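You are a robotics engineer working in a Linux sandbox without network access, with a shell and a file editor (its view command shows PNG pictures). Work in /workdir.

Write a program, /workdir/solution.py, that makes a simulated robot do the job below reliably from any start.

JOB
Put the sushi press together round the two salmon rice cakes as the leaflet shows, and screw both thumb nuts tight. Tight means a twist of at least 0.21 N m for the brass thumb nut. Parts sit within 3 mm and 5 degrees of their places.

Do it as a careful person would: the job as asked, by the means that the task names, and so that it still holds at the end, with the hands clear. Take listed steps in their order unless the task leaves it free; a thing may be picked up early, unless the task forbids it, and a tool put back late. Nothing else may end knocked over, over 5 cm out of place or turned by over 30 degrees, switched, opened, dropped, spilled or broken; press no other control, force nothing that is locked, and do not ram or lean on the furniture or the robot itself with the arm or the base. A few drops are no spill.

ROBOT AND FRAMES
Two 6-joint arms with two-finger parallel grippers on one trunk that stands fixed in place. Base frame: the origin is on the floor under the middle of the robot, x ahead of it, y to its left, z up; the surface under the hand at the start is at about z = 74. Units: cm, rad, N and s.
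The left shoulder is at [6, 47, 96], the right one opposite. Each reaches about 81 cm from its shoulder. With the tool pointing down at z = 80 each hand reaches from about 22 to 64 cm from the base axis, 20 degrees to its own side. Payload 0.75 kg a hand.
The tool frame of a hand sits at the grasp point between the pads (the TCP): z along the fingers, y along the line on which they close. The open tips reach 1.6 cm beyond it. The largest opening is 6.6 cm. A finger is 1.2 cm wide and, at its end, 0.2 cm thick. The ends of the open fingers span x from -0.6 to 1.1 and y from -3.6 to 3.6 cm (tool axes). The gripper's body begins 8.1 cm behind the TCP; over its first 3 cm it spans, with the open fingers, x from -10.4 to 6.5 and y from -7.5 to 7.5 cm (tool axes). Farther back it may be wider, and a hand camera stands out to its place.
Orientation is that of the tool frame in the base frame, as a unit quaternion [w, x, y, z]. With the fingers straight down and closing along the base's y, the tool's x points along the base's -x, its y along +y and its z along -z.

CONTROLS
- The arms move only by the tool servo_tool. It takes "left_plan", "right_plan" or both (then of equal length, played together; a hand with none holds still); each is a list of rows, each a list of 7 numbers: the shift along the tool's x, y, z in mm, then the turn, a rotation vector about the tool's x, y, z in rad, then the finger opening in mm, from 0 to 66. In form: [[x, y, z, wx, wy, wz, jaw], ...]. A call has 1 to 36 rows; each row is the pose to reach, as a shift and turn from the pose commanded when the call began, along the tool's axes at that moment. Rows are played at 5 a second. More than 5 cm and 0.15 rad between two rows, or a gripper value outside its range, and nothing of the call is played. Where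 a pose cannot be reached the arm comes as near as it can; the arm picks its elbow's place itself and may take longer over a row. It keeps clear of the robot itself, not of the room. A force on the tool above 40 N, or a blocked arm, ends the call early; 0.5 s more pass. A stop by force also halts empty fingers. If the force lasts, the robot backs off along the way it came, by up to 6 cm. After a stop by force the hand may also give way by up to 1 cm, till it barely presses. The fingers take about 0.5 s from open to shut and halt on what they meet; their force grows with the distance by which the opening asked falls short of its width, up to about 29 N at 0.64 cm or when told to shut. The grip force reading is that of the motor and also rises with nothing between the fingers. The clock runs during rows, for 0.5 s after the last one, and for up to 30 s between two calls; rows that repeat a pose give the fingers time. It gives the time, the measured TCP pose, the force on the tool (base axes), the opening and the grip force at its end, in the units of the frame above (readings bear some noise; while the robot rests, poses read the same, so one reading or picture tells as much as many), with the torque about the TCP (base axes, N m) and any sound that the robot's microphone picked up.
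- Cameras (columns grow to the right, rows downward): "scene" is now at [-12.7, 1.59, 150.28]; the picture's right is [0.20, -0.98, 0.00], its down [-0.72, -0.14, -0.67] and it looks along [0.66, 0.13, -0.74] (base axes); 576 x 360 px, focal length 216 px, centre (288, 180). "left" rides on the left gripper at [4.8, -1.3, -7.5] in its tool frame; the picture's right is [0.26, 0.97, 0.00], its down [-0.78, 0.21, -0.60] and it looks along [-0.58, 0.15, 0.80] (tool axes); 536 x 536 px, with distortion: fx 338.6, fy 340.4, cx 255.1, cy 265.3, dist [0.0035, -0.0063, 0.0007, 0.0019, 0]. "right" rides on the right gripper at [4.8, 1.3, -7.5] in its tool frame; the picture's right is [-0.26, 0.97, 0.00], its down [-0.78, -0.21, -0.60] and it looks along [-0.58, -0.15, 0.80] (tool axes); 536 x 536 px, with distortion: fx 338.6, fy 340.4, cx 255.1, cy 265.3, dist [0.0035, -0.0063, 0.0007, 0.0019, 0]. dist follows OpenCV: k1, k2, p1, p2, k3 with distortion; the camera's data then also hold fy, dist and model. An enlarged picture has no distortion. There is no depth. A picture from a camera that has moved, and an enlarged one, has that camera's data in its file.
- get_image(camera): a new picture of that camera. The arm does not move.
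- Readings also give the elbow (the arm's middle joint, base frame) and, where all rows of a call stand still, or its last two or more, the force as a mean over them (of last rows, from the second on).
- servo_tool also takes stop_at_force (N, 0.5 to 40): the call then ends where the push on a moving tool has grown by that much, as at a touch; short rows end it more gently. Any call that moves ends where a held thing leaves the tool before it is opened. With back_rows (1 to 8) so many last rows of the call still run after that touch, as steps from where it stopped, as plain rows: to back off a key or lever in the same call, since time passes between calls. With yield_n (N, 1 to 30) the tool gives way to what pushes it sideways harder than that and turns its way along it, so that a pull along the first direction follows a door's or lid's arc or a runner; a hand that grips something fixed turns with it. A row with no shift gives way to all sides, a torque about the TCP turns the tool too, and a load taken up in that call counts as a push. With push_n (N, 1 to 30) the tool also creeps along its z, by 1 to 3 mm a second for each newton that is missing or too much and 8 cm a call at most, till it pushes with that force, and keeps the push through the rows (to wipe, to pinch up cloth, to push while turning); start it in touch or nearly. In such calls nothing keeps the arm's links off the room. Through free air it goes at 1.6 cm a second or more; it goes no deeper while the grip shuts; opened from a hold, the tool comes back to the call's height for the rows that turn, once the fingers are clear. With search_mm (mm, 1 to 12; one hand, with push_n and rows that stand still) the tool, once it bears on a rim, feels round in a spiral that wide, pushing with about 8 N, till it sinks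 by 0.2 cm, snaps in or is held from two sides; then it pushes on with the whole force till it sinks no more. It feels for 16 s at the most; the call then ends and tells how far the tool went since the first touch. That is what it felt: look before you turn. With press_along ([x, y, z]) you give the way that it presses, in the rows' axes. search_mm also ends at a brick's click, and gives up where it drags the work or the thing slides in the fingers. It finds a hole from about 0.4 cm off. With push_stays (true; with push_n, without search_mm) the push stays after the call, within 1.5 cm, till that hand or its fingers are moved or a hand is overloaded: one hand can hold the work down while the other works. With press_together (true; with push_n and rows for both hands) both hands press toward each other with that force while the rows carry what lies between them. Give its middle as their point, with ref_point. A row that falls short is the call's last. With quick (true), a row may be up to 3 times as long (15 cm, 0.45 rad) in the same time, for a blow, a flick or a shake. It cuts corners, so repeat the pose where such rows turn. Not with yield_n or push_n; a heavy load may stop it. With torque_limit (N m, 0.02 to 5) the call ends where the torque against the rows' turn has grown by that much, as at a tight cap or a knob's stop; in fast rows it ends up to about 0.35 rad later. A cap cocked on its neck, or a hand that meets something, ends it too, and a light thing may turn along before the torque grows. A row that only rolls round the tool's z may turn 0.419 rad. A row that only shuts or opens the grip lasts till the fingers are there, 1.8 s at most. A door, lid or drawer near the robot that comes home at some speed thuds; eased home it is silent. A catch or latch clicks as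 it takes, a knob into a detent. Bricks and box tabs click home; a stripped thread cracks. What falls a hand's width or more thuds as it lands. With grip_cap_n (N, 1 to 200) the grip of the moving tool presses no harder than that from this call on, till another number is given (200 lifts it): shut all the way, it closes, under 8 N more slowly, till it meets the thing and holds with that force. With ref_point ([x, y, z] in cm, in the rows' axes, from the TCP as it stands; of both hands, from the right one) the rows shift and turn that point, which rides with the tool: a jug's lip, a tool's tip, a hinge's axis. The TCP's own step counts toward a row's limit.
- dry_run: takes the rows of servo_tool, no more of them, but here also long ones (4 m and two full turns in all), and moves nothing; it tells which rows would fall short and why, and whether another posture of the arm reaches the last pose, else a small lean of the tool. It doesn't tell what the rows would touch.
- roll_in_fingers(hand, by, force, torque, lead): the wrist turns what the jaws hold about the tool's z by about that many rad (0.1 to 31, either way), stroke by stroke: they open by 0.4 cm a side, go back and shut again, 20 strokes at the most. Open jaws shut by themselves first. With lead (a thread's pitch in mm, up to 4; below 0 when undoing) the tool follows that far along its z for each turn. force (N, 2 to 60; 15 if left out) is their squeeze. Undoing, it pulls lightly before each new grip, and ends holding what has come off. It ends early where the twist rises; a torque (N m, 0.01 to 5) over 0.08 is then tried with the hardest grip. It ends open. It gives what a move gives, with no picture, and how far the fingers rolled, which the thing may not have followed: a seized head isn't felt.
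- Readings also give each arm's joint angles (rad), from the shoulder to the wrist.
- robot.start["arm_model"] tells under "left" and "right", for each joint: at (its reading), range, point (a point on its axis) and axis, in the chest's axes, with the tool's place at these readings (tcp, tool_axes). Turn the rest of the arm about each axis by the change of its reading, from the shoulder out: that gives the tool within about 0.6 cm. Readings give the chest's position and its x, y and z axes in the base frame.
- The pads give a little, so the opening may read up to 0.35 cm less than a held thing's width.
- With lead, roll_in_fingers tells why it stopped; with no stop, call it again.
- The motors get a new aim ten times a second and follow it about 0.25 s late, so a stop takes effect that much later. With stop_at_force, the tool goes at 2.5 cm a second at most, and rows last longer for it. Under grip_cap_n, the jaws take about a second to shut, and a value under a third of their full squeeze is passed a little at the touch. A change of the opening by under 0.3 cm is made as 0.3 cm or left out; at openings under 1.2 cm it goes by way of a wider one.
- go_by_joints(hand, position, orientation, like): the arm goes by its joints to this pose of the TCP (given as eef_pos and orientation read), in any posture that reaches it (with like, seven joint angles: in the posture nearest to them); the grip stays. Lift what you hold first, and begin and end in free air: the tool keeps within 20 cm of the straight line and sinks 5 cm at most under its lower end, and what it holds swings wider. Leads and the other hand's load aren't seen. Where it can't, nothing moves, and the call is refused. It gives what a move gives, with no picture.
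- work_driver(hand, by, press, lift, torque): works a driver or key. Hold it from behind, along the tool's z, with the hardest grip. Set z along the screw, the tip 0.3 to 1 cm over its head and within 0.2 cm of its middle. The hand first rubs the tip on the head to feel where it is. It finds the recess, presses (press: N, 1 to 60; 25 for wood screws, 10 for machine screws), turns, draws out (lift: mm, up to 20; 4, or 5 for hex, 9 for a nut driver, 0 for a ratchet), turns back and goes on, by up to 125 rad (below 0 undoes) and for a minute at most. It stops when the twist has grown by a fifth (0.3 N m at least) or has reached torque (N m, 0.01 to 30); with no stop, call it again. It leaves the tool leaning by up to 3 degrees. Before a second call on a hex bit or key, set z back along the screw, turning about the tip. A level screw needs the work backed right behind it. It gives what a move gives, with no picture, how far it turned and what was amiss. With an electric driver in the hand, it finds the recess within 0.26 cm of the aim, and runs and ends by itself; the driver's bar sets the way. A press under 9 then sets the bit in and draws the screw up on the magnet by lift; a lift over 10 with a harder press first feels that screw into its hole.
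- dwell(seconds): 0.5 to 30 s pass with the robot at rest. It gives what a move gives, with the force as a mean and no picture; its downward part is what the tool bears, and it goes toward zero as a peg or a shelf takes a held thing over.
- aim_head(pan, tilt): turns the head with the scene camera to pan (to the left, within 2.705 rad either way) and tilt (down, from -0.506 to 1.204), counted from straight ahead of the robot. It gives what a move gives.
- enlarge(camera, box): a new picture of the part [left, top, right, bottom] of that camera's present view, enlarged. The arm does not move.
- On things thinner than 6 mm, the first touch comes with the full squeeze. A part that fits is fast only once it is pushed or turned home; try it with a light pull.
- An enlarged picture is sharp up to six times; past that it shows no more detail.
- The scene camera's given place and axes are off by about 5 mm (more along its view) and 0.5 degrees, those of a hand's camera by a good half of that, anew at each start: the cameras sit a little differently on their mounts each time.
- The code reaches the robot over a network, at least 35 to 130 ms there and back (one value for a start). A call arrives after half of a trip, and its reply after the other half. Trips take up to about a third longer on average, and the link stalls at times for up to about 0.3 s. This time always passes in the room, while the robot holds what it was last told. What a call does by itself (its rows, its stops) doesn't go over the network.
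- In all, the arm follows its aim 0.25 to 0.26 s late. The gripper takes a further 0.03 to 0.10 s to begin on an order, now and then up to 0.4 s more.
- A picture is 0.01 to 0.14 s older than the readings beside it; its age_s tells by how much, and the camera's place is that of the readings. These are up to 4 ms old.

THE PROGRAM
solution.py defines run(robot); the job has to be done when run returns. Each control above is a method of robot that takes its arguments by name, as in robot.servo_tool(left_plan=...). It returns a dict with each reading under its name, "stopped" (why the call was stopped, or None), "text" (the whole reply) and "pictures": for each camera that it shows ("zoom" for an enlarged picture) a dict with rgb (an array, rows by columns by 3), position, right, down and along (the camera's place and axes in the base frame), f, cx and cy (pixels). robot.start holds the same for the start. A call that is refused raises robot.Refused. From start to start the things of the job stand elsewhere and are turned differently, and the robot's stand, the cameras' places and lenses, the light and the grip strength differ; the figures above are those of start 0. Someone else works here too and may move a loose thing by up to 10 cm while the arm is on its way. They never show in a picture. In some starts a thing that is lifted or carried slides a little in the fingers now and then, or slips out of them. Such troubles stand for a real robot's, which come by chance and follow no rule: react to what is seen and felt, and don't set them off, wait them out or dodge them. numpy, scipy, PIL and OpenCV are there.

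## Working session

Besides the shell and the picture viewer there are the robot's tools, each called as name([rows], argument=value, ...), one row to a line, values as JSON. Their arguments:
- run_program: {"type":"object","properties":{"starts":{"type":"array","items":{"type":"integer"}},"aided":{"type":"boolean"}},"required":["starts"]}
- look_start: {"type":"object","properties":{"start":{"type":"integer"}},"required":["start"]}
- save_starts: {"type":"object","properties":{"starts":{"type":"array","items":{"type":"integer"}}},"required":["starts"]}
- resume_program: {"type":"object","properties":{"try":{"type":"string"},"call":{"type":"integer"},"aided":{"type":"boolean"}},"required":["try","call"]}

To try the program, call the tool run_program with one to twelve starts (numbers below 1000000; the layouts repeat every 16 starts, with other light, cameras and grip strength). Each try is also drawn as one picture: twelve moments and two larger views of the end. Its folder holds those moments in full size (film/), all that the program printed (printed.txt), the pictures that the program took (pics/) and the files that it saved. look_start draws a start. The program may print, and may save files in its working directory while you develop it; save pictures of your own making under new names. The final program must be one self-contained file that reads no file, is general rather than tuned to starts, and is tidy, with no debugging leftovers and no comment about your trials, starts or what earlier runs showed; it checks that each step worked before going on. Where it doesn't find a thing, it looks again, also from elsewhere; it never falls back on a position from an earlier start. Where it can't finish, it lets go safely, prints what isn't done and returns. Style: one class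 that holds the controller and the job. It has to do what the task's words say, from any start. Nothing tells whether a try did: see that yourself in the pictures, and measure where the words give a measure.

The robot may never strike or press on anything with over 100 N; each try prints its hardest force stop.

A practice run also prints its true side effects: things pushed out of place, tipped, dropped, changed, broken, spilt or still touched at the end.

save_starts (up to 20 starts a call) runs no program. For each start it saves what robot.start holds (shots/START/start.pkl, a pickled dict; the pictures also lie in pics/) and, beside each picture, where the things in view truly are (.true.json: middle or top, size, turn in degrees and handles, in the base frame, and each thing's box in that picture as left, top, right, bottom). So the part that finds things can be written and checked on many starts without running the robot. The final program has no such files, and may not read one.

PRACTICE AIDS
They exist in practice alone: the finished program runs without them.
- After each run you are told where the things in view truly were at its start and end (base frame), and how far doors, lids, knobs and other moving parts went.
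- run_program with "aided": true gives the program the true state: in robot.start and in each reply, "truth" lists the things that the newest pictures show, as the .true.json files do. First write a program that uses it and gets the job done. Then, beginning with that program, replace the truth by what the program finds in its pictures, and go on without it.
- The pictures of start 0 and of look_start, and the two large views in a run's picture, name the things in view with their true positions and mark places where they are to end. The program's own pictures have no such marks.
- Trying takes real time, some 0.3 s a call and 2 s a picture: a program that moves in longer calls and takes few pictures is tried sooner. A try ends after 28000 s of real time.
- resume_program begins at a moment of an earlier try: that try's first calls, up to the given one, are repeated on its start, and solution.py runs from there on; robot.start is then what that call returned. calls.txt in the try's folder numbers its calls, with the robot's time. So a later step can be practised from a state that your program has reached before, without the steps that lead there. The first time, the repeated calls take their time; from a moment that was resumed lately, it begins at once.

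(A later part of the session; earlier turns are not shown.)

```bash
cd /workdir; sed -n 1,60p dev/p2_see.py; cat dev/p3_find.py dev/p4_arm.py
```

```text
from p1_geom import *  # DEV
# ---------------------------------------------------------------- pictures

# For each colour: mean, spread and correlations of log(R/G), log(B/G) and log brightness, against the table's grey.
COLOURS = [
    (GREY, (0.0, 0.0, -0.1), (0.03, 0.03, 0.25), (-0.5, 0.0, 0.0)),
    (PINE, (0.14, -0.21, 0.0), (0.035, 0.048, 0.35), (-0.6, -0.25, 0.4)),
    (CHERRY, (0.36, -0.24, -0.5), (0.055, 0.055, 0.32), (-0.65, 0.05, 0.25)),
    (LEAF, (-0.38, -0.6, -0.38), (0.07, 0.09, 0.25), (0.6, 0.2, 0.2)),
    (SALMON, (0.47, -0.34, 0.04), (0.11, 0.11, 0.18), (-0.88, -0.6, 0.55)),
    (SALMON, (0.58, -0.43, -0.75), (0.055, 0.06, 0.28), (-0.6, 0.3, 0.2)),
    (BLUE, (-0.15, 0.27, -0.62), (0.06, 0.06, 0.28), (-0.8, 0.3, -0.25)),
    (BRASS, (0.17, -0.52, -0.38), (0.04, 0.1, 0.33), (-0.5, 0.2, 0.1)),
    (BLACK, (0.01, 0.0, -1.2), (0.05, 0.045, 0.27), (-0.4, 0.0, 0.0)),
    (PAPER, (0.03, -0.01, 0.38), (0.03, 0.03, 0.11), (-0.5, 0.0, 0.0)),
]
# The colours in which each material may show.
LOOKS = {m: [m] for m in range(STEEL)} | {GREY: [GREY, PAPER], STEEL: [GREY, PAPER, BLACK], RICE: [GREY, PAPER]}


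def colour_features(rgb, white):
    logs = np.log(rgb / np.float32(white) + np.float32(0.04))
    return np.stack([logs[..., 0] - logs[..., 1], logs[..., 2] - logs[..., 1], logs.mean(axis=-1)], axis=-1)


def colour_odds(rgb, white):
    """How well each pixel suits each material, from 0 to 1."""
    features = np.ascontiguousarray(colour_features(rgb, white).reshape(-1, 3).T)
    odds = np.zeros((STEEL, features.shape[1]), np.float32)
    for colour, mean, spread, (a, b, c) in COLOURS:
        covariance = np.outer(spread, spread) * [[1, a, b], [a, 1, c], [b, c, 1]]
        whiten = np.linalg.inv(np.linalg.cholesky(covariance)).astype(np.float32)
        off = whiten @ (features - np.float32(mean)[:, None])
        odds[colour] += np.linalg.det(whiten) * (1 + np.sum(off * off, axis=0) / 8) ** -5.5
    odds /= odds.sum(axis=0) + 1e-5
    return np.array([odds[LOOKS[m]].sum(axis=0) for m in range(len(LOOKS))]).reshape(-1, *rgb.shape[:2])


def nearest_rotation(columns):
    u, _, vt = np.linalg.svd(np.array(columns).T)
    return u @ vt


def camera_pose(picture):
    return pose(picture["position"], nearest_rotation([picture["right"], picture["down"], picture["along"]]))


def new_view(picture, camera):
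    """A picture freed of distortion. camera.T is where it is believed to have been taken from."""
    K = np.array([[picture["f"], 0, picture["cx"]], [0, picture.get("fy", picture["f"]), picture["cy"]], [0, 0, 1]])
    rgb = picture["rgb"].astype(np.float32)
    if np.any(picture.get("dist", 0)):
        maps = cv2.initUndistortRectifyMap(K, np.array(picture["dist"], float), None, K, rgb.shape[1::-1], cv2.CV_32FC1)
        rgb = cv2.remap(rgb, *maps, cv2.INTER_LINEAR, borderMode=cv2.BORDER_REPLICATE)
    return Record(camera=camera, focal=np.diag(K)[:2], centre=K[:2, 2] - 0.5, size=np.array(rgb.shape[1::-1]),
                  rgb=cv2.GaussianBlur(rgb, (0, 0), 0.7), odds=None)


def project(view, points):
    """Pixels and depths of world points."""
from p2_see import *  # DEV
# ---------------------------------------------------------------- finding things

WANTED = {"leaflet": 1, "base": 1, "bar": 1, "cake": 2, "platter": 1, "block": 2, "long board": 2, "short board": 3, "nut": 2}
PLATTER_TOP = 0.8
# The parts in the leaflet's order, each with the tilts (degrees about its x axis) at which it can lie still.
RESTS = {"long board": (0, 90, 180), "cake": (0, 90, 180), "short board": (0, 90, 180), "block": (0, 90, 118, 180),
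         "bar": (0, 90), "nut": (0, 90, 180)}


def resting_pose(name, tilt=0, level=0.0, pitch=0):
    """The pose of a tilted thing with its middle over the origin and its lowest point this high above the table."""
    shape, R = MODELS[name], turn(Y * np.radians(pitch)) @ turn(X * np.radians(tilt))
    middle = R @ shape.middle
    return pose((-middle[0], -middle[1], TABLE_Z + level - np.min(shape.skin @ R[2])), R)


def silhouette(view, things, corner=(0, 0), size=None):
    """The material that the things show in each pixel of a window, and -1 elsewhere."""
    picture, solids = np.full(tuple(view.size if size is None else size)[::-1], -1, np.int16), []
    for thing in things:
        nearer = thing.T[:3, 2] * np.sign((view.camera.T[:3, 3] - middle_of(thing)) @ thing.T[:3, 2])
        for solid in thing.model.solids:
            corners = carry(thing.T, solid.corners)
            solids.append((np.max(corners @ nearer), corners, solid.material))
    for _, corners, material in sorted(solids, key=lambda solid: solid[0]):
        outline = cv2.convexHull(np.rint((project(view, corners)[0] - corner) * 16).astype(np.int32))
        cv2.fillConvexPoly(picture, outline, int(material), cv2.LINE_8, 4)
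    return picture


def on_work_area(points):
    return (points[..., 0] > TABLE_FRONT) & (points[..., 0] < 88) & (np.abs(points[..., 1] - 5) < 63)


def reduced(view, factor):
    odds = view.odds[:, factor // 2::factor, factor // 2::factor]
    return Record(camera=view.camera, focal=view.focal / factor, centre=(view.centre - factor // 2) / factor,
                  size=np.array(odds.shape[:0:-1]), odds=odds)


def likely_places(view, name, rests, known, count):
    """Poses of a thing, resting in one of the given ways, whose silhouettes suit the colours that known things leave over."""
    shape, margin = MODELS[name], 200
    view = reduced(view, 1 + int(shape.reach / 8))
    colours = [m for m in dict.fromkeys(shape.materials) if m < STEEL]
    covered = silhouette(view, known)
    spare = {m: view.odds[m] * (1 - cv2.dilate(np.uint8(covered == m), np.ones((3, 3), np.uint8))) for m in colours}
    seeds = np.argwhere(spare[colours[-1]] > 0.6)[:, ::-1]
    inner = {m: np.pad(np.maximum(spare[m], np.float32(0.4) * (covered >= 0)), margin) for m in colours}
    outer, cell, places = np.pad(sum(spare.values()), margin), max(8.0, 0.8 * shape.reach), []
    for rest in rests:
        level = carry(rest, shape.middle)[2]
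        spots = on_level(view, seeds, level)
        cells, sizes = np.unique(np.rint(spots[on_work_area(spots), :2] / cell), axis=0, return_counts=True)
        yaws = np.arange(0, (shape.symmetry if abs(rest[2, 2]) > 0.99 else 2 * np.pi) + 1e-3, min(0.2, 0.9 / shape.reach))
        for x, y in cells[sizes > 8] * cell:
            centre, depth = project(view, np.array([x, y, level]))
            half, slack = (int(size * view.focal[0] / max(depth, 1)) + 4 for size in (shape.reach, 0.55 * cell))
            corner = np.rint(centre).astype(int) - half
            left, top = corner - slack + margin
            window = np.s_[top:top + 2 * (half + slack) + 1, left:left + 2 * (half + slack) + 1]
            if min(left, top) < 0 or outer[window].shape != (2 * (half + slack) + 1,) * 2:
                continue
            for yaw in yaws:
                T = flat_pose(x, y, yaw, 0) @ rest
                drawn = silhouette(view, [new_thing(name, T)], corner, (2 * half + 1,) * 2)
                rim = np.float32(cv2.dilate(np.uint8(drawn >= 0), np.ones((7, 7), np.uint8)) & (drawn < 0))
                score = sum(cv2.matchTemplate(inner[m][window], np.float32(drawn == m), cv2.TM_CCORR) for m in colours)
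                score /= max(1, np.isin(drawn, colours).sum())
                score -= 0.5 * cv2.matchTemplate(outer[window], rim, cv2.TM_CCORR) / max(1, rim.sum())
                _, best, _, at = cv2.minMaxLoc(score)
                spot = on_level(view, centre + at - slack, level)
                if best > 0.42 and on_work_area(spot):
                    places.append((best, shifted(T, spot - (x, y, level))))
    chosen, fixed = [], bulk(known) if known else None
    for _, T in sorted(places, key=lambda place: -place[0]):
        if len(chosen) < count and all(mismatch(shape, T, other) > 1.5 for other in chosen) and can_lie(name, T, fixed, 0.9):
            chosen.append(T)
    return chosen


def like_poses(shape, T):
    """The poses in which a thing looks the same as at T."""
    return [T @ flat_pose(0, 0, yaw, 0) for yaw in np.arange(0, 6.2, shape.symmetry or np.pi / 12)]


def nearest_like(shape, goal, T):
    """Of the poses that look like the goal, the one nearest to T."""
    R = goal[:3, :3].T @ T[:3, :3]
    yaw = np.arctan2(R[1, 0] - R[0, 1], R[0, 0] + R[1, 1])
    return goal @ flat_pose(0, 0, yaw - wrap(yaw, shape.symmetry) if shape.symmetry else yaw, 0)


def mismatch(shape, T, goal):
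    """How far the farthest point of a thing at T is from where it would be at the goal."""
    return np.linalg.norm(carry(T, shape.skin) - carry(nearest_like(shape, goal, T), shape.skin), axis=1).max()


def colour_share(view, thing, known):
    """How well the pixels in which the thing should show suit its colours. Those that known things explain count less."""
    rows, columns = np.nonzero(silhouette(view, [thing])[::2, ::2] >= 0)
    pixels, eye = 2 * np.c_[columns, rows], view.camera.T[:3, 3]
    targets = eye + rays(view, pixels)
    (reach, material), (behind, background) = first_hit(eye, targets, [thing], 0.08), first_hit(eye, targets, known)
    coloured = np.isfinite(reach) & (material < STEEL)
    suits = np.minimum(1.5 * odds_at(view, material, pixels), np.where(background == material, 0.4, 1))
    return suits[coloured & (reach < behind)].sum() / max(np.sum(coloured & (reach < behind)), 0.35 * coloured.sum(), 1)


def can_lie(name, T, fixed, slack):
    """Tells whether a thing at T would touch the table or the fixed bulk, and be inside of neither."""
    body = bulk([new_thing(name, T)])
    gap = 0 if fixed is None else min(gap_between(body, pose(Z * lift), fixed, 2) for lift in (0, PLATTER_TOP / 2))
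    return -slack < gap < slack + PLATTER_TOP * (name == "cake")


def best_match(name, places, views, known, covariance):
    """Fits a thing to the views from each of the places. Gives the best one, whose .merit runs from 0 to 1."""
    tried, fixed = [new_thing(name, np.eye(4))], bulk(known) if known else None
    for T in places:
        thing = new_thing(name, T)
        fit(views, [thing], known + [thing], [freedom([thing], middle_of(thing), covariance)], (11, 8, 5, 3))
        if thing.seen > 10 and can_lie(name, thing.T, fixed, 0.35):
            thing.merit = thing.support * colour_share(views[0], thing, known)
            tried.append(thing)
    DEBUG.append((name, [(round(float(t.merit), 2), round(np.degrees(tilt_of(t.T)))) for t in sorted(tried[1:], key=lambda t: -t.merit)[:4]]))  # DEV
    return max(tried, key=lambda thing: thing.merit)


def find(name, rests, views, known):
    """The likeliest thing of this kind besides the known ones. The first view is searched, and all are used for fitting."""
    return best_match(name, likely_places(views[0], name, rests, known, 4 * len(rests)), views, known, on_table(1.0, 0.2))


def find_anyhow(name, views, known, homes):
    """Like find, for a part that may be at one of its homes, or lie in any way on the table or on other things."""
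    rests = [resting_pose(name, tilt) for tilt in RESTS.get(name, [0])] + [resting_pose(name, 0, PLATTER_TOP)] * (name == "cake")
    anyhow = covariance_of([0.7, 0.7, 0.4, 0.15, 0.15, 0.2])
    best = max(find(name, rests, views, known), best_match(name, homes, views, known, anyhow / 4), key=lambda thing: thing.merit)
    if best.merit > 0.75 or name not in RESTS:
        return best
    rests = [resting_pose(name, *way) for way in product(range(0, max(RESTS[name]) + 1, 30), (0.4, 2.2, 4.0, 5.5, 6.7, 9.1, 11.2),
                                                         (-20, 0, 20) if name.endswith("board") else [0])]
    askew = best_match(name, likely_places(views[0], name, rests, known, 30), views, known, anyhow)
    return askew if askew.merit > best.merit + 0.05 else best


DEBUG = []  # DEV
from p3_find import *  # DEV
# ---------------------------------------------------------------- arms

HANDS = ("left", "right")
JOINTS = [0, 1, 3, 4, 5, 6]
ARM_LINK, WRIST_TO_TOOL, FARTHEST = 30.3, 20.0, 59.3


def new_arm(start, hand):
    """An arm's six moving joints, and what is believed about it.

    .error holds the offsets of the joint readings and a remaining step of the tool; .doubt is its covariance.
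    """
    description, chest = start["arm_model"][hand], np.array(start["chest position"])
    at, limits, points, axes = (np.array(description[key], float)[JOINTS] for key in ("at", "range", "point", "axis"))
    return Record(name=hand, side=1 if hand == "left" else -1, at=at, limits=limits, points=points + chest, axes=unit(axes),
                  tool=pose(description["tcp"] + chest, nearest_rotation(description["tool_axes"])),
                  shoulder=points[1] + chest, q=at, command=None, jaw=FULL_OPENING, width=FULL_OPENING, error=np.zeros(12),
                  doubt=np.diag(np.square([0.012, 0.015, 0.025, 0.035, 0.035, 0.05, 0.6, 0.6, 0.2, 0.003, 0.003, 0.003])),
                  mount=inverse(pose_in(start, hand)) @ camera_pose(start["pictures"][hand]), load=None, hold=None,
                  tried=[])


def pose_in(reply, hand):
    return pose(reply[hand + "_eef_pos"], Rotation.from_quat(np.roll(reply[hand + "_orientation"], -1)).as_matrix())


def forward(arm, q):
    """The tool's pose at these joint angles, and its Jacobian (shift, then turn)."""
    R, p, axes, points = np.eye(3), np.zeros(3), np.empty((6, 3)), np.empty((6, 3))
    for j in range(6):
        axes[j], points[j] = R @ arm.axes[j], R @ arm.points[j] + p
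        R = R @ turn(arm.axes[j] * (q[j] - arm.at[j]))
        p = points[j] - R @ arm.points[j]
    T = pose(p, R) @ arm.tool
    return T, np.c_[np.cross(axes, T[:3, 3] - points), axes].T


def joints_for(arm, T, q):
    """Joint angles near q that put the tool at T, and how far (cm) they miss it."""
    scale = np.array([1, 1, 1, 20, 20, 20.0])
    for _ in range(30):
        reached, J = forward(arm, q)
        miss = difference(T, reached) * scale
        if length(miss) < 0.003:
            break
        J = J * scale[:, None]
        step = np.linalg.solve(J.T @ J + 0.3 * np.eye(6), J.T @ miss)
        q = np.clip(q + step / max(1.0, np.abs(step).max() / 0.4), *arm.limits.T)
    return q, length(miss)


def posture_for(arm, T):
    """The joint angles for T with the elbow up and the wrist bent forward, or None."""
    line = wrist_of(T) - arm.shoulder
    q, miss = joints_for(arm, T, np.array([np.arctan2(line[1], line[0]), 0, 1.8, 0, 1.2, 0]))
    return q if miss < 0.1 and q[4] > 0.1 else None


def tool_of(arm):
    """Where the tool is believed to be in truth."""
    return nudged(forward(arm, arm.q + arm.error[:6])[0], arm.error[6:])


def readings_for(arm, T, q):
    """The joint readings near q at which the tool is truly at T."""
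    true, miss = joints_for(arm, nudged(T, -arm.error[6:]), q + arm.error[:6])
    return true - arm.error[:6], miss


def roll_of(arm):
    """How far the wrist is rolled anticlockwise, seen from behind the tool."""
    return arm.side * arm.q[5]


def friction_band(arm, q):
    """Middle and half width of the band in which each joint comes to rest, counted from its command."""
    beyond = length((wrist_of(forward(arm, q)[0]) - arm.shoulder)[:2]) - 45
    return (np.array([0, 17.5 + 0.33 * beyond, 6, 0, 0, 0]) / 1000, np.array([2.5, 11.5 + 0.15 * beyond, 5.5, 1, 1.5, 1]) / 1000)


def error_gain(arm):
    return np.hstack([forward(arm, arm.q + arm.error[:6])[1], np.eye(6)])


def add_doubt(arm, shift, swing):
    arm.doubt[6:, 6:] += covariance_of([shift] * 3 + [swing] * 3)


def hand_freedom(arm, bodies):
    gain = error_gain(arm)
    return freedom(bodies, tool_of(arm)[:3, 3], gain @ arm.doubt @ gain.T)


def learn_from(arm, free):
    """Shares out what a fit found about the tool's pose among the arm's errors."""
    share = arm.doubt @ error_gain(arm).T @ np.linalg.inv(free.covariance)
    arm.error = arm.error + share @ free.total
    arm.doubt = arm.doubt - share @ (free.covariance - free.remaining) @ share.T
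    add_doubt(arm, 0.04, 0.002)


def wrist_of(T):
    return T[..., :3, 3] - WRIST_TO_TOOL * T[..., :3, 2]


def strain(arm, T, headroom=0.0):
    """A cost for stretching and twisting to the tool poses T; infinite where they are out of reach."""
    line = wrist_of(T) - arm.shoulder
    distance = np.linalg.norm(line, axis=-1)
    stretch = np.maximum(distance, np.linalg.norm(line + Z * headroom, axis=-1))
    across = unit(np.cross(Z, line))
    sag = np.sqrt(np.maximum(ARM_LINK ** 2 - distance ** 2 / 4, 0))[..., None]
    forearm = unit(line / 2 - sag * np.cross(unit(line), across))
    bend = np.arccos(np.clip(np.sum(forearm * T[..., :3, 2], axis=-1), -1, 1))
    hinge = unit(np.cross(forearm, T[..., :3, 2]))
    roll, twist = (np.arccos(np.clip(np.sum(hinge * axis, axis=-1), -1, 1)) for axis in (across, T[..., :3, 1]))
    cost = (np.maximum(stretch - 53, 0) / 3.5) ** 2 + (twist / 1.7) ** 4 + (roll / 1.3) ** 4 + (np.maximum(0.6 - bend, 0) / 0.2) ** 2
    elbow_height = line[..., 2] - ARM_LINK * forearm[..., 2]
    possible = (stretch < FARTHEST) & (np.linalg.norm(line[..., :2], axis=-1) > 17) & (elbow_height > 6.5)
    return np.where(possible & (twist < 2.6) & (roll < 2.0) & (bend > 0.2) & (bend < 2.05), cost, np.inf)


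def within_reach(arm, T):
    """T, drawn level toward the shoulder as far as the arm's length demands."""
    line = wrist_of(T) - arm.shoulder
    spare = np.sqrt((FARTHEST - 0.3) ** 2 - line[2] ** 2) - length(line[:2])
    return shifted(T, min(spare, 0) * unit(line * [1, 1, 0]))


def arm_things(arm):
    return gripper_things(tool_of(arm), arm.width)
```

```bash
cd /workdir; cat dev/p5_plan.py
```

```text
from p4_arm import *  # DEV
# ---------------------------------------------------------------- planning

PAD, TURNING_PAD = np.array([0.37, 0, 1.25]), np.array([0.26, 0, 1.25])
LOOK_BACK = 9.0


def new_seat(name, x, y, z, yaw, top, drop=0.0):
    """Where a part belongs on the base, the level at which it first meets something, and how far it is left to drop."""
    return Record(name=name, local=pose((x, y, z), turn(Z * yaw)), entry=top - z, drop=drop, costs=None)


BOARD_TOP = GROOVE_FLOOR + LONG_HEIGHT
SEATS = ([new_seat("long board", 0, y, GROOVE_FLOOR, 0, BASE_TOP) for y in (GROOVE_Y, -GROOVE_Y)]
         + [new_seat("cake", x, 0, BASE_TOP, 0, BOARD_TOP, 0.15) for x in (-LEAF_X, LEAF_X)]
         + [new_seat("short board", x, 0, BASE_TOP, np.pi / 2, BOARD_TOP, 1.25) for x in (0, SLOT_X, -SLOT_X)]
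         + [new_seat("block", x, 0, BASE_TOP + CAKE_HEIGHT, 0, BOARD_TOP, 0.3) for x in (-LEAF_X, LEAF_X)]
         + [new_seat("bar", 0, 0, POST_SHOULDER, 0, STUD_TOP)]
         + [new_seat("nut", x, 0, NUT_SEAT + THREAD_LENGTH, 0, STUD_TOP, 0.25) for x in (POST_X, -POST_X)])
# How far a seated part may shift along and turn about its own axes.
PLAY = {"long board": (0.08, 0.04, 0.04, 0.05, 0.004, 0.004), "cake": (0.12, 0.12, 0.05, 0.01, 0.01, 0.03),
        "short board": (0.05, 0.08, 0.1, 0.02, 0.02, 0.015), "block": (0.08, 0.08, 0.1, 0.02, 0.02, 0.02),
        "bar": (0.05, 0.05, 0.05, 0.01, 0.005, 0.005), "nut": (0.04, 0.04, 0.1, 0.01, 0.01, 0.001)}


def tool_pose(point, heading, tilt=0.0, pad=PAD):
    """The tool with its pads at the point, closing across the heading and leaning back from it by tilt."""
    R = turn(Z * heading) @ turn(-Y * tilt) @ np.diag([-1.0, 1, -1])
    return pose(point - R @ pad, R)


def parked(arm):
    return tool_pose(np.array([26, 52 * arm.side, 101]), 0)


def is_parked(arm):
    return length(difference(parked(arm), tool_of(arm))[:3]) < 5


def new_grips(width, spots, headings, tilts, tilt_cost=1.0, pad=PAD):
    """Ways to hold a thing, in its own frame. A spot is (along the heading, height, cost)."""
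    return [Record(T=tool_pose(np.array([along * np.cos(heading), along * np.sin(heading), height]), heading, tilt, pad),
                   width=width, cost=cost + tilt_cost * (tilt / 0.45) ** 2)
            for along, height, cost in spots for heading in headings for tilt in tilts]


def headings(count):
    return np.arange(count) * 2 * np.pi / count


TILTS = np.arange(-0.3, 0.8, 0.1)
GRIPS = {
    "long board": new_grips(BOARD_THICKNESS, [(0, 1.85, 0), (-2.2, 3.1, 0.6), (2.2, 3.1, 0.8)], headings(2), TILTS),
    "short board": new_grips(BOARD_THICKNESS, [(0, 3.2, 0), (-1.4, 3.2, 0.6), (-2.8, 3.2, 2), (-4.8, 3.5, 20)], headings(2), TILTS),
    "cake": new_grips(CAKE_SIDE, [(0, 1.7, 0), (0.5, 1.9, 0.5)], headings(4), TILTS),
    "block": new_grips(2 * KNOB_RADIUS, [(0, 2.3, 0)], headings(12), TILTS[3:]),
    "bar": new_grips(BAR_WIDTH, [(0, 0.8, 0), (-1.5, 0.8, 1)], headings(2), TILTS),
    "nut": new_grips(2 * NUT_RADIUS, [(0, 0.9, 0)], headings(24), np.arange(0, 0.95, 0.1), 0.5),
}
# Where else a fallen part can be pinched: the width, the point, and the line on which the fingers close.
PINCHES = {
    "long board": [(width, (side * x, 0, 3.9), X) for width, x in ((1.72, 7.92), (5.1, 3.2)) for side in (-1, 1)]
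                  + [(BOARD_THICKNESS, (0, 0, 1.2), Y)],
    "short board": [(width, (x, y, 0.58), X) for width, x in ((1.52, -4.61), (5.09, 0), (1.52, 4.61)) for y in (-0.24, 0.24)],
    "cake": [(CAKE_SIDE, (0, 0, 1.6), line) for line in (X, Y)],
    "block": [(width, (0, 0, z), line) for width, z in ((2 * KNOB_RADIUS, 2.5), (5.0, 0.6)) for line in (X, Y)],
    "bar": [(BAR_HEIGHT, (0, y, BAR_HEIGHT / 2), Z) for y in (-0.5, 0.5)],
    "nut": [(2 * NUT_RADIUS, (0, 0, 0.95), turn(Z * yaw) @ X) for yaw in headings(12)[:6]] + [(NUT_HEIGHT, (0, 0, 0.8), Z)],
}
TURNING_GRIPS = new_grips(2 * NUT_RADIUS, [(0, 0.8, 0)], headings(24), [0.0], pad=TURNING_PAD)
POST_GRIPS = new_grips(2 * POST_RADIUS, [(0, 5.5, 0)], headings(24), np.arange(0.4, 0.85, 0.1), 0.3)


def grips_for(seat):
    return TURNING_GRIPS if seat.name == "nut" else GRIPS[seat.name]


@lru_cache
def gripper_bulk(opening):
    return bulk(gripper_things(np.eye(4), opening))


@lru_cache
def pinching_grips(name):
    """Ways to hold a fallen part from any side."""
    grips, fixed = [], bulk([new_thing(name, np.eye(4))])
    for (width, point, line), side, tilt in product(PINCHES[name], (1, -1), headings(64)):
        across = unit(np.cross(line, X if line[2] else Z))
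        T = pose(point, np.c_[across, side * line, np.cross(across, side * line)]) @ tool_pose(np.zeros(3), 0, tilt, PAD + 0.2 * Z)
        if gap_between(gripper_bulk(width + 0.5), T, fixed, 0.3, False) > 0.12:
            grips.append(Record(T=T, width=width, cost=0.5))
    return grips


GRIPPER_CORNERS = gripper_bulk(3.0).points[ConvexHull(gripper_bulk(3.0).points).vertices]


def tightness(gap, wanted):
    """A cost for passing closer than wanted; infinite for touching."""
    return np.where(gap < 0.1, np.inf, 4 * np.maximum(0, 1 - gap / wanted) ** 2)


def table_costs(tools):
    return tightness(np.min(tools[:, 2, :3] @ GRIPPER_CORNERS.T, axis=1) + tools[:, 2, 3] - TABLE_Z, 0.3)


def holding_costs(arm, grips, poses, headroom):
    """For each pose of a thing (rows) and each grip on it (columns), the cost to the arm."""
    poses = np.asarray(poses)
    return np.array([strain(arm, poses @ grip.T, headroom) + table_costs(poses @ grip.T)
                     for grip in grips]).reshape(len(grips), len(poses)).T


def grip_costs(grips):
    return np.array([grip.cost for grip in grips])


def repeat_costs(arm, thing, grips):
    """A cost for each grip that is much like one that the arm has already tried at this place."""
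    tools = thing.T @ np.array([grip.T for grip in grips])
    return sum(2.0 * (np.linalg.norm((tools - T) * [5, 5, 5, 1], axis=(1, 2)) < 2.5) for T in arm.tried)


def best_opening(width, T, fixed, backs=(0, 1, 2.5, 4)):
    """The opening that leaves the fingers most room at T and on their way there, and that room."""
    rooms = {opening: min(gap_between(gripper_bulk(opening), T @ pose(-Z * back), fixed, 1.0, False) for back in backs)
             for opening in np.minimum(width + np.array([1.8, 1.2, 0.8, 0.5]), FULL_OPENING)}
    return max(rooms.items(), key=lambda entry: entry[1] + 0.1 * entry[0] * (entry[1] > 0.25))


def best_way(arms, thing, goals, extra, grips, others, headroom, drop=0.0):
    """The cheapest arm, grip and goal for moving a thing, or None. extra is a cost for each goal."""
    fixed, around, best = bulk(others), bulk(others + [thing]), Record(cost=np.inf)
    for arm in arms:
        taking = holding_costs(arm, grips, [thing.T], 3.0)[0] + grip_costs(grips) + repeat_costs(arm, thing, grips)
        usable = [grip for grip, cost in zip(grips, taking) if cost < np.inf]
        table = taking[taking < np.inf] + holding_costs(arm, usable, goals, headroom) + np.reshape(extra, (-1, 1))
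        for grip, costs in sorted(zip(usable, table.T), key=lambda entry: entry[1].min()):
            if costs.min() >= best.cost:
                break
            opening, room = best_opening(grip.width, thing.T @ grip.T, around)
            for g in np.argsort(costs)[:20]:
                cost, T = costs[g] + tightness(room, 0.9), shifted(goals[g] @ grip.T, Z * drop)
                if cost >= best.cost:
                    break
                cost += tightness(gap_between(gripper_bulk(grip.width + 0.5), T, fixed, 0.7, False), 0.7)
                if cost < best.cost:
                    best = Record(cost=cost, arm=arm, grip=grip, opening=opening, goal=goals[g], thing=thing)
    return best if best.cost < np.inf else None


def free_spots(name, tilt, others, yaws):
    """Poses on the table that leave room round a thing."""
    rest, room = resting_pose(name, tilt), 4.0
    fixed, body = bulk(others), bulk([new_thing(name, np.eye(4))])
    spots = [flat_pose(x, y, yaw, 0) @ rest for x in np.arange(28, 60, 4.0) for y in np.arange(-48, 57, 4.0) for yaw in yaws]
    return [T for T in spots if np.all(carry(T, body.points)[:, :2] > (TABLE_FRONT + 3, -46))
            and gap_between(body, T, fixed, room, False) >= room]


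def seat_costs(seat):
    """The cost of each grip (columns) in each of a seat's like poses (rows), with the earlier parts in place."""
    if seat.costs is None:
        earlier = SEATS[:[other is seat for other in SEATS].index(True)]
        fixed = bulk([new_thing("base", np.eye(4))] + [new_thing(other.name, other.local) for other in earlier])
        grips = grips_for(seat)
        eased = gripper_bulk(grips[0].width + 0.5)
        seat.costs = np.array([[grip.cost + tightness(gap_between(eased, shifted(T @ grip.T, Z * seat.drop), fixed, 0.7, False), 0.7)
                                for grip in grips] for T in like_poses(MODELS[seat.name], seat.local)])
    return seat.costs


def onward_costs(arms, seat, station, spots):
    """For each spot, the least cost of taking a part from there to its seat, with the base at the station."""
    grips, goals = grips_for(seat), like_poses(MODELS[seat.name], station @ seat.local)
    return np.min([(holding_costs(arm, grips, spots, 3.0)
                    + (holding_costs(arm, grips, goals, seat.entry + 2.5) + seat_costs(seat)).min(axis=0)).min(axis=1)
                   for arm in arms], axis=0)


def release_tilts(name):
    """The tilts at which a part may be let go on the table: its rests, and those from which it falls to a better one."""
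    return RESTS[name] + {"block": (40,), "bar": (40,), "long board": (130,)}.get(name, ())


def raising_costs(arms, name, tilt, spots):
    """For each spot, the least cost of taking a part that lies there by a grip that can turn it toward upright."""
    raised = np.array([T for lower in release_tilts(name) if lower < tilt - 40 for T in like_poses(MODELS[name], resting_pose(name, lower))])
    grips = [grip for grip in pinching_grips(name) if np.isfinite(table_costs(raised @ grip.T)).any()]
    return np.min([holding_costs(arm, grips, spots, 3.0).min(axis=1) for arm in arms], axis=0)


def way_to_table(arms, part, seat, station, others, keep_clear=()):
    """The best way to a free spot from which a part can go on to the seat, or be turned further. None if there is none."""
    name, now, ends = part.name, np.degrees(tilt_of(part.T)), []
    for tilt in release_tilts(name):
        if -110 < tilt - now < 35:
            yaws = headings(12) if tilt else np.arange(0, part.model.symmetry or 0.1, np.pi / 4)
            spots = free_spots(name, tilt, others + list(keep_clear), yaws)
            onward = tilt / 6 + np.array([0.03 * length(T[:3, 3] - part.T[:3, 3]) + 0.15 * max(0, 38 - T[0, 3]) for T in spots])
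            if tilt == 0:
                onward += onward_costs(arms, seat, station, spots)
            elif tilt in RESTS[name]:
                onward += raising_costs(arms, name, tilt, spots)
            ends += [(T, min(onward[i], 60)) for i in np.argsort(onward)[:300] for T in like_poses(part.model, spots[i])]
    grips = GRIPS[name] + (pinching_grips(name) if now > 15 else [])
    return best_way(arms, part, *zip(*ends), grips, others, 3.0) if ends else None


def station_costs(arms, stations, seats, parts):
    """How hard it is to fill the seats with the base at each of these poses. The next seat counts most."""
    total = 0
    for seat in seats:
        usable = np.flatnonzero(np.isfinite(seat_costs(seat)[0]))
        grips, side = [grips_for(seat)[k] for k in usable], sum(part.T[1, 3] for part in parts if part.name == seat.name)
        handover = {"cake": 30, "bar": 0, "nut": 0}.get(seat.name, 5)
        costs = [(holding_costs(arm, grips, stations @ seat.local, seat.entry + 2.5) + seat_costs(seat)[0, usable]).min(axis=1)
                 + handover * (side * arm.side < 0) for arm in arms]
        total = total + np.minimum(np.min(costs, axis=0), 100 if seat is seats[0] else 18)
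    return total


def plate_gaps(path, thing):
    """How near the base's plate is to a thing at each pose of a path."""
    local = (carry(thing.T, thing.model.skin) - path[:, None, :3, 3]) @ path[:, :3, :3]
    return np.max(np.abs(local[..., :2]) - MODELS["base"].high[:2], axis=2).min(axis=1)


def slide_to(start, station, others):
    """The cheapest way to slide the base to the station: its path, and the parts that have to be moved first."""
    whole, slides = difference(station, start), []
    for across, swing in ((0.5, 0.5), (0, 0), (1, 1), (1, 0), (0, 1)):
        path = np.array([start] + line_of_poses([start, nudged(start, whole * [0.5, across, 0, 0, 0, swing]), station], 1.0, 0.05))
        gaps = [plate_gaps(path, thing) for thing in others]
        blockers = [thing for thing, gap in zip(others, gaps) if gap[-1] < 1.8 or gap.min() < min(1.2, gap[0] - 0.3)]
        cost = sum(np.inf if thing.name in ("cake", "platter", "leaflet") else 6 for thing in blockers)
        slides.append(Record(path=list(path), blockers=blockers, cost=cost))
    return min(slides, key=lambda slide: slide.cost)


def best_slide(arms, base, seats, others):
    """The slide to a station where the hands reach the seats so much better that it is worth it, or None."""
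    square = yaw_of(base.T) - wrap(yaw_of(base.T) + np.pi / 2, np.pi)
    stations = np.array([flat_pose(x, y, square + lean) for x in np.arange(32, 50, 2.0) for y in np.arange(-8, 15, 1.0)
                         for lean in np.arange(-0.6, 0.7, 0.2)])
    costs = station_costs(arms, stations, seats, others) + 0.1 * np.linalg.norm(stations[:, :2, 3] - base.T[:2, 3], axis=1)
    least, best = station_costs(arms, base.T[None], seats, others)[0] - 12, None
    immovable = [thing for thing in others if thing.name in ("platter", "leaflet")]
    for i in np.argsort(costs):
        if costs[i] >= least:
            break
        if (carry(stations[i], base.model.skin)[:, 0].min() > TABLE_FRONT + 2.5
                and all(plate_gaps(stations[i][None], thing)[0] > 1.8 for thing in immovable)):
            slide = slide_to(base.T, stations[i], others)
            if costs[i] + slide.cost < least:
                least, best = costs[i] + slide.cost, slide
    return best


def route(arm, start, end, mover, fixed, margin=2.2):
    """Waypoints for the tool: up, across by the joints, and down. It crosses level and low if it can, else on a slope."""
    lower, higher = sorted([start[2, 3], end[2, 3]])
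    best = (-np.inf, None)
    for level in [*np.arange(higher, max(higher + 1, 106), 2.0), *np.arange(higher - 3, lower - 3, -3.0)]:
        up, down = (within_reach(arm, shifted(T, Z * max(0, level - T[2, 3]))) for T in (start, end))
        postures = [posture_for(arm, T) for T in (up, down)]
        if any(q is None for q in postures):
            continue
        count = 2 + int(max(length(difference(up, down)[:3]) / 5, np.abs(postures[1] - postures[0]).max() / 0.19))
        across = [forward(arm, q)[0] for q in np.linspace(*postures, count)]
        gap = min(gap_between(mover, T, fixed, margin) for T in line_of_poses(across, 2.0))
        best = max(best, (gap, across), key=lambda entry: entry[0])
        if gap >= margin:
            break
    return [*best[1], end] if best[0] > 0.3 else []


def watching_poses(arm, target):
    """Tool poses from which the arm's camera sees the target above its fingers."""
    sight = unit([-0.22, 0, 0.975])
    for azimuth, tilt in product(np.radians([45, 60, 75, 90, 105, 120]), (0.5, 0.7, 0.9)):
        yield tool_pose(target, arm.side * -azimuth, tilt, arm.mount[:3, 3] + 33 * sight)


def information(view, part, things):
    """How much the part's edges in a view would tell about its pose."""
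    edges = visible_edges(view, [part], things, 1.0)
    gain = pixel_gain(edges, [part], freedom([part], middle_of(part), None), edges.normal)[edges.outline]
    return gain.T @ gain
```

```bash
cd /workdir; sed -n 1,370p dev/p6_job.py
```

```text
from p5_plan import *  # DEV
# ---------------------------------------------------------------- the job

SURVEY_AREAS = [(22, 84, -50, 64), (22, 80, 8, 60), (24, 72, -18, 28), (22, 80, -44, -2)]
CAKE_GRIP, SPINNING_GRIP, FULL_GRIP = 2.5, 8, 200
STROKE, NUT_TORQUE = 1.5 * np.pi, 0.31
LOOKOUTS = [(36, 3), (56, 3), (36, 32), (56, 32), (36, -26), (56, -26)]
MOST_STEPS, MOST_TROUBLES = 80, 16
# How far a held part may have shifted along and turned about the tool's axes since it was last seen.
STEADY, SHAKEN = (0.08, 0.04, 0.08, 0.01, 0.02, 0.01), (0.12, 0.05, 0.15, 0.015, 0.04, 0.015)
CARRIED, SLID = (0.3, 0.1, 0.3, 0.04, 0.1, 0.05), (0.4, 0.05, 0.4, 0.02, 0.15, 0.02)
# The same for a thing that is not held, in the room's axes.
MOVED, JOLTED = (0.6, 0.6, 0, 0, 0, 0.08), (0.2, 0.2, 0.08, 0.015, 0.015, 0.03)
DROPPED_IN, ON_STUD = (0.15, 0.15, 0.25, 0.03, 0.03, 0.03), (0.06, 0.06, 0.15, 0.005, 0.005, 0.001)


class SushiPressJob:
    def __init__(self, robot):
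        self.robot = robot
        self.arms = [new_arm(robot.start, hand) for hand in HANDS]
        self.head = Record(T=None, white=None)
        self.things, self.overview = [], []
        self.troubles, self.finished = 0, False
        self.take_readings(robot.start)

    # ------------------------------------------------------------ moving

    def call(self, control, **arguments):
        reply = getattr(self.robot, control)(**arguments)
        if "left_eef_pos" in reply:
            self.take_readings(reply)
        return reply

    def take_readings(self, reply):
        for arm in self.arms:
            before = forward(arm, arm.q)[0]
            T = pose_in(reply, arm.name)
            arm.q = joints_for(arm, T, np.array(reply[arm.name + "_joint angles"])[JOINTS])[0]
            arm.width = reply[arm.name + "_width"]
            arm.wrench = np.r_[reply[arm.name + "_ft_force"], reply[arm.name + "_ft_torque"]]
            step = difference(T, before)
            travel = np.sqrt(length(step[:3]) + 15 * length(step[3:]))
            add_doubt(arm, 0.03 * travel, 0.001 * travel)
            if arm.load is not None:
                arm.load.T = tool_of(arm) @ arm.hold

    @staticmethod
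    def commands_for(arm, path, wound):
        """Poses to command so that the tool, which trails by its joints' friction, follows the path."""
        q = arm.q
        lag = q - joints_for(arm, arm.command, q)[0]
        commands = []
        for T in path:
            middle, half = friction_band(arm, q)
            if not wound:
                lag = np.clip(lag, middle - half - 0.002, middle + half + 0.002)
            aim, miss = readings_for(arm, T, q)
            if miss > 1.5:
                raise RuntimeError(f"the {arm.name} hand cannot reach")
            edge = middle - np.sign(aim - q) * half
            wanted = np.where(aim > q, np.minimum(lag, edge), np.maximum(lag, edge))
            lag, q = lag + np.clip(np.abs(aim - q) / 0.002, 0, 1) * (wanted - lag), aim
            commands.append(forward(arm, q - lag)[0])
        return commands

    def send(self, arms, commands, **options):
        """Plays lists of commanded poses, one list an arm and all of one length."""
        rows, previous = [], [arm.command for arm in arms]
        for poses in zip(*commands):
            steps = [difference(T, before) for T, before in zip(poses, previous)]
            count = 1 + int(max(max(length(step[:3]) / 4.5, length(step[3:]) / 0.14) for step in steps))
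            rows += [[nudged(T, step * (i + 1) / count) for T, step in zip(previous, steps)] for i in range(count)]
            previous = poses
        for first in range(0, len(rows), 36):
            plans = {}
            for i, arm in enumerate(arms):
                relative = [inverse(arm.command) @ row[i] for row in rows[first:first + 36]]
                plans[arm.name + "_plan"] = [[*map(float, 10 * T[:3, 3]), *map(float, rotvec_of(T)), 10.0 * arm.jaw]
                                             for T in relative]
            reply = self.call("servo_tool", **plans, **options)
            for arm, T in zip(arms, rows[first:first + 36][-1]):
                arm.command = T
                if reply["stopped"] or f"{arm.name} hand out of reach" in reply["text"]:
                    arm.command = forward(arm, arm.q - friction_band(arm, arm.q)[0] * (not reply["stopped"]))[0]
            if reply["stopped"]:
                raise RuntimeError(reply["stopped"])

    def follow(self, arms, paths, wound=False):
        count = max(map(len, paths))
        self.send(arms, [self.commands_for(arm, path + path[-1:] * (count - len(path)), wound) for arm, path in zip(arms, paths)])
        for arm in arms:
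            if arm.load is not None and arm.width < 0.5:
                raise RuntimeError(f"the {arm.load.name} has slipped out")

    def move(self, arm, *waypoints, step=2.0):
        self.follow([arm], [line_of_poses([tool_of(arm), *waypoints], step) + [waypoints[-1]]])

    def settle(self, arm, T, tolerance=0.06, slack=0.0):
        """Corrects the tool until it reads within tolerance of T. Its height may be off by slack more."""
        for _ in range(7):
            now = tool_of(arm)
            aim = shifted(T, Z * np.clip(now[2, 3] - T[2, 3], -slack, slack))
            off = difference(aim, now)
            if max(length(off[:3]), 8 * length(off[3:])) < tolerance:
                return True
            self.follow([arm], [line_of_poses([now, aim], 1.0)], wound=True)
        return False

    def set_jaw(self, arm, opening, **options):
        arm.jaw = min(opening, FULL_OPENING)
        self.send([arm], [[arm.command] * 4], **options)

    def other(self, arm):
        return without(self.arms, arm)[0]

    def outermost_first(self):
        """The arms in the order in which they can leave: an empty hand before a full one, a high one before a low one."""
        return sorted(self.arms, key=lambda arm: (arm.load is not None, -tool_of(arm)[2, 3]))

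    def moving_bulk(self, arm):
        load = [] if arm.load is None else [new_thing(arm.load.name, arm.hold)]
        return bulk(gripper_things(np.eye(4), arm.width if load else max(arm.width, arm.jaw)) + load)

    def travel(self, arm, T, margin=2.2):
        fixed = bulk(without(self.things, arm.load) + arm_things(self.other(arm)))
        waypoints = route(arm, tool_of(arm), T, self.moving_bulk(arm), fixed, margin)
        if not waypoints:
            raise RuntimeError(f"the {arm.name} hand has no clear way")
        self.move(arm, *waypoints, step=3.0 if arm.load is None else 2.0)

    def park(self, arm):
        if not is_parked(arm):
            self.travel(arm, parked(arm))
            self.go_to_park(arm)

    def go_to_park(self, arm):
        """Goes by the joints, through free air only. After that the commanded pose is known exactly."""
        T = parked(arm)
        self.call("go_by_joints", hand=arm.name, position=T[:3, 3].tolist(), like=np.insert(posture_for(arm, T), 2, 0).tolist(),
                  orientation=np.roll(Rotation.from_matrix(T[:3, :3]).as_quat(), 1).tolist())
        arm.command = T

    def lower(self, arm, T, firmness=0.55, step=0.3):
        """Goes down to T in small corrected steps, and gives the height that is left where something stops it.

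        The arm is a spring of about 5 N a cm: it gives up when its command has run ahead by firmness (cm).
        """
        pressed = 0.0
        while pressed < firmness:
            left = tool_of(arm)[2, 3] - T[2, 3]
            if left < 0.06:
                break
            self.follow([arm], [[shifted(T, Z * max(0, left - step))]], wound=True)
            progress = left - tool_of(arm)[2, 3] + T[2, 3]
            pressed = max(0.0, pressed + np.clip(left, 0.2, step) - progress)
        return tool_of(arm)[2, 3] - T[2, 3]

    # ------------------------------------------------------------ looking

    def lens(self, name, camera):
        """A view that only serves to tell where things would show."""
        return new_view(self.robot.start["pictures"][name], camera)

    def picture(self, owner, camera, things, target=None):
        """A view from the head or an arm; with target points, enlarged round them."""
        name = getattr(owner, "name", "scene")
        if target is None:
            picture = self.call("get_image", camera=name)["pictures"][name]
        else:
            lens = self.lens(name, camera)
            pixels = project(lens, target)[0]
            half = np.maximum(np.ptp(pixels, axis=0) / 2, lens.size / 12)
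            middle = np.clip((pixels.min(axis=0) + pixels.max(axis=0)) / 2, lens.size / 12, lens.size * 11 / 12)
            box = np.r_[np.maximum(middle - half, 0), np.minimum(middle + half, lens.size)]
            picture = self.call("enlarge", camera=name, box=[int(value) for value in box])["pictures"]["zoom"]
        view = new_view(picture, camera)
        owner.white = table_white(view, things, owner.white)
        view.odds = colour_odds(view.rgb, owner.white)
        return view

    def calibrate_mount(self, arm):
        """Finds where the hand's camera truly sits, from the fingertips in its picture."""
        arm.white = None
        T = tool_of(arm)
        camera, fingers = Record(T=T @ arm.mount), arm_things(arm)[:2]
        view = self.picture(arm, camera, fingers)
        free = freedom([camera], camera.T[:3, 3], covariance_of([0.2, 0.2, 0.45, 0.005, 0.005, 0.005], camera.T[:3, :3]))
        align_coarsely([view], fingers, fingers, free)
        fit([view], fingers, fingers, [free], (12, 8, 5, 4))
        if min(finger.support for finger in fingers) > 0.6:
            arm.mount = inverse(T) @ camera.T

    @property
    def base(self):
        return next(thing for thing in self.things if thing.name == "base")

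    def riders(self):
        return [thing for thing in self.things if thing.seat is not None]

    def loose(self):
        return [thing for thing in self.things if thing.seat is None and thing.name != "base"]

    def group_of(self, thing):
        return [thing] + (self.riders() if thing.name == "base" else [])

    def table_freedoms(self, subjects, shift, swing):
        return [freedom(self.group_of(thing), middle_of(thing), on_table(shift, swing)) for thing in subjects if thing.seat is None]

    def rider_freedoms(self, subjects):
        """Lets each seated part use the play that it has in its seat."""
        freedoms = []
        for thing in subjects:
            if thing.seat is not None:
                home = self.home_of(thing, thing.seat)
                freedoms.append(freedom([thing], home[:3, 3], covariance_of(PLAY[thing.name], home[:3, :3])))
                freedoms[-1].total = difference(thing.T, home)
        return freedoms

    def open_seats(self):
        return without(SEATS, *(thing.seat for thing in self.riders()))

    def is_missing(self, name):
        return sum(thing.name == name for thing in self.things) < WANTED[name]

    def is_on_base(self, thing):
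        return plate_gaps(self.base.T[None], thing)[0] < 0

    def home_of(self, thing, seat):
        """The pose at which a part is home. For a nut that is anywhere along the thread."""
        home = self.base.T @ seat.local
        sunk = np.clip(home[2, 3] - thing.T[2, 3], 0, THREAD_LENGTH) * (seat.name == "nut")
        return nearest_like(thing.model, shifted(home, -Z * sunk), thing.T)

    def off_home(self, thing, seat):
        return mismatch(thing.model, thing.T, self.home_of(thing, seat))

    def forget(self, thing):
        self.things = without(self.things, thing)

    def take_overview(self):
        self.overview = [self.picture(self.head, self.head, self.things, np.array(list(product(area[:2], area[2:], (TABLE_Z, 82)))))
                         for area in SURVEY_AREAS]

    def find_standing(self, names):
        for name in names:
            while self.is_missing(name):
                thing = find(name, [resting_pose(name, 0, PLATTER_TOP * (name == "cake"))], self.overview, self.things)
                if thing.merit < 0.5:
                    break
                self.things.append(thing)

    def first_scan(self):
        """Finds the things as they stand at the start, and with them where the head camera truly is."""
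        self.take_overview()
        self.find_standing(WANTED)
        if self.things:
            head = freedom([self.head], self.head.T[:3, 3], covariance_of([0.6] * 3 + [0.009] * 3))
            fit(self.overview, self.things, self.things, [head] + self.table_freedoms(self.things, 1.0, 0.1), (5, 3, 3))

    def scan(self):
        """Follows the things with the head camera, and forgets those that are no longer where they were."""
        self.take_overview()
        views, base = self.overview, self.base
        fit(views, self.things, self.things, self.table_freedoms(self.things, 0.5, 0.05))
        if base.support < 0.65:
            group = self.group_of(base)
            found = find("base", [resting_pose("base")], views, without(self.things, *group))
            if found.merit < 0.25:
                raise RuntimeError("the base is not to be seen")
            place(group, [nearest_like(base.model, found.T, base.T) @ inverse(base.T) @ thing.T for thing in group])
            fit(views, self.things, self.things, self.table_freedoms(self.things, 0.5, 0.05))
        for thing in without(self.things, base):
            if thing.seen > 20 and thing.support < 0.8:
                if thing.seat is not None:
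                    track(views, [thing], self.things, middle_of(thing), covariance_of(JOLTED))
                if thing.support < 0.65 or (thing.seat is not None and self.off_home(thing, thing.seat) > 0.45):
                    self.forget(thing)
        self.find_standing(["leaflet", "platter"])

    def search(self, name, thoroughly):
        """Seeks a thing with a hand's camera: where the head guesses it to be and, with thoroughly, all over the table."""
        seats = [seat for seat in self.open_seats() if seat.name == name and not self.is_missing("base")]
        homes = [self.base.T @ seat.local for seat in seats]
        guess = find_anyhow(name, self.overview, self.things, homes)
        for target in [guess] * int(guess.merit > 0.3) + [new_thing(name, flat_pose(x, y, 0)) for x, y in LOOKOUTS] * thoroughly:
            arms = sorted(self.arms, key=lambda arm: -arm.side * target.T[1, 3])
            arm = next((arm for arm in arms if self.watch_from_aside(arm, target)), None)
            if arm is None:
                continue
            self.look(arm)
            view = self.picture(arm, Record(T=tool_of(arm) @ arm.mount), self.things)
            self.park(arm)
            thing = find_anyhow(name, [view] + self.overview, self.things, homes)
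            self.note("search", name, thing.merit, thing.T[:3, 3], np.degrees(tilt_of(thing.T)), DEBUG); DEBUG.clear()  # DEV
            if thing.merit > 0.6:
                thing.seat = next((seat for seat in seats if self.off_home(thing, seat) < 0.4), None)
                self.things.append(thing)
                return True
        return False

    def look(self, arm, part=None, spread=None, helpers=False):
        """Fits the arm's error and the things near to what its camera sees; with helpers, the other cameras too.

        part may be off by spread: along the tool's axes if it is held, else along the room's.
        """
        if arm.load is not None and arm.load.name == "cake":
            arm.load.model = cake_model(np.where(np.abs(arm.hold[1, :2]) > 0.7, arm.width, CAKE_SIDE))
        arms = [arm, self.other(arm)] if helpers and not is_parked(self.other(arm)) else [arm]
        hands = {a.name: arm_things(a) for a in self.arms}
        everything = self.things + hands["left"] + hands["right"]
        target = None if part is None else middle_of(part) + max(part.model.reach + 3, 6) * np.r_[np.eye(3), -np.eye(3)]
        views, hand_freedoms = [], []
        for a in arms:
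            camera = Record(T=tool_of(a) @ a.mount)
            views.append(self.picture(a, camera, everything, None if a is arm else target))
            hand_freedoms.append(hand_freedom(a, [camera] + hands[a.name] + [a.load] * (a.load is not None)))
        subjects = [thing for thing in self.things if length(middle_of(thing) - tool_of(arm)[:3, 3]) < 35 or thing.name == "base"]
        standing = without(subjects, part)
        if not standing:
            return
        for view, free in zip(views, hand_freedoms):
            if np.trace(free.covariance[:3, :3]) > 0.15 ** 2:
                align_coarsely([view], standing, everything, free)
        if helpers:
            views.append(self.picture(self.head, self.head, everything, target))
        freedoms = hand_freedoms + self.table_freedoms(standing, 0.15, 0.015)
        if part is not None:
            fit(views, standing, everything, freedoms, (9, 5))
            if helpers and self.base.seen > 100 and self.base.support < 0.7:
                track(views, self.group_of(self.base), everything, middle_of(self.base), on_table(0.5, 0.03))
            held = part is arm.load
            freedoms.append(track(views, [part], everything, carry(tool_of(arm), PAD) if held else middle_of(part),
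                                  covariance_of(spread, tool_of(arm)[:3, :3] if held else np.eye(3))))
        fit(views, subjects, everything, freedoms + self.rider_freedoms(standing))
        for a, free in zip(arms, hand_freedoms):
            learn_from(a, free)
        if arm.load is not None:
            arm.hold = inverse(tool_of(arm)) @ arm.load.T

    def watch_from_aside(self, arm, part, keep_clear=()):
        """Brings the arm to where its camera sees most of the part. Tells whether there is such a place."""
        worker, arm.jaw = arm_things(self.other(arm)), FULL_OPENING
        things, mover, places = self.things + worker, gripper_bulk(FULL_OPENING), []
        fixed = bulk(things + list(keep_clear))
        known = information(self.lens("scene", self.head), part, things) + np.diag([10, 10, 10, 200, 200, 200])
        for T in watching_poses(arm, middle_of(part) - Z):
            if gap_between(mover, T, fixed, 4) >= 4 and np.isfinite(strain(arm, T)):
                doubt = np.diag(np.linalg.inv(known + information(self.lens(arm.name, Record(T=T @ arm.mount)), part, things)))
                places.append((np.log(doubt @ np.repeat([1, part.model.reach ** 2 / 4], 3)) + 0.2 * strain(arm, T), T))
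        for _, T in sorted(places, key=lambda place: place[0]):
            if route(arm, tool_of(arm), T, mover, fixed, 3.5):
                self.travel(arm, T, 3.5)
                return True
        return False

    # ------------------------------------------------------------ handling

    def approach(self, arm, thing, grip):
        """Brings the open fingers before the thing, looking at it twice on the way."""
        arm.jaw, start = FULL_OPENING, thing.T
        self.travel(arm, within_reach(arm, thing.T @ grip @ pose((1.5, 0, -LOOK_BACK))))
        for back in (4.0, None):
            self.look(arm)
            if thing.support < 0.7 and thing.name != "base":
                self.look(arm, thing, MOVED, helpers=True)
            if thing.support < 0.55 or thing.seen < 10 or mismatch(thing.model, thing.T, start) > 1.5:
                if thing.name != "base":
                    self.forget(thing)
                raise RuntimeError(f"the {thing.name} is not where it was")
            if back:
```

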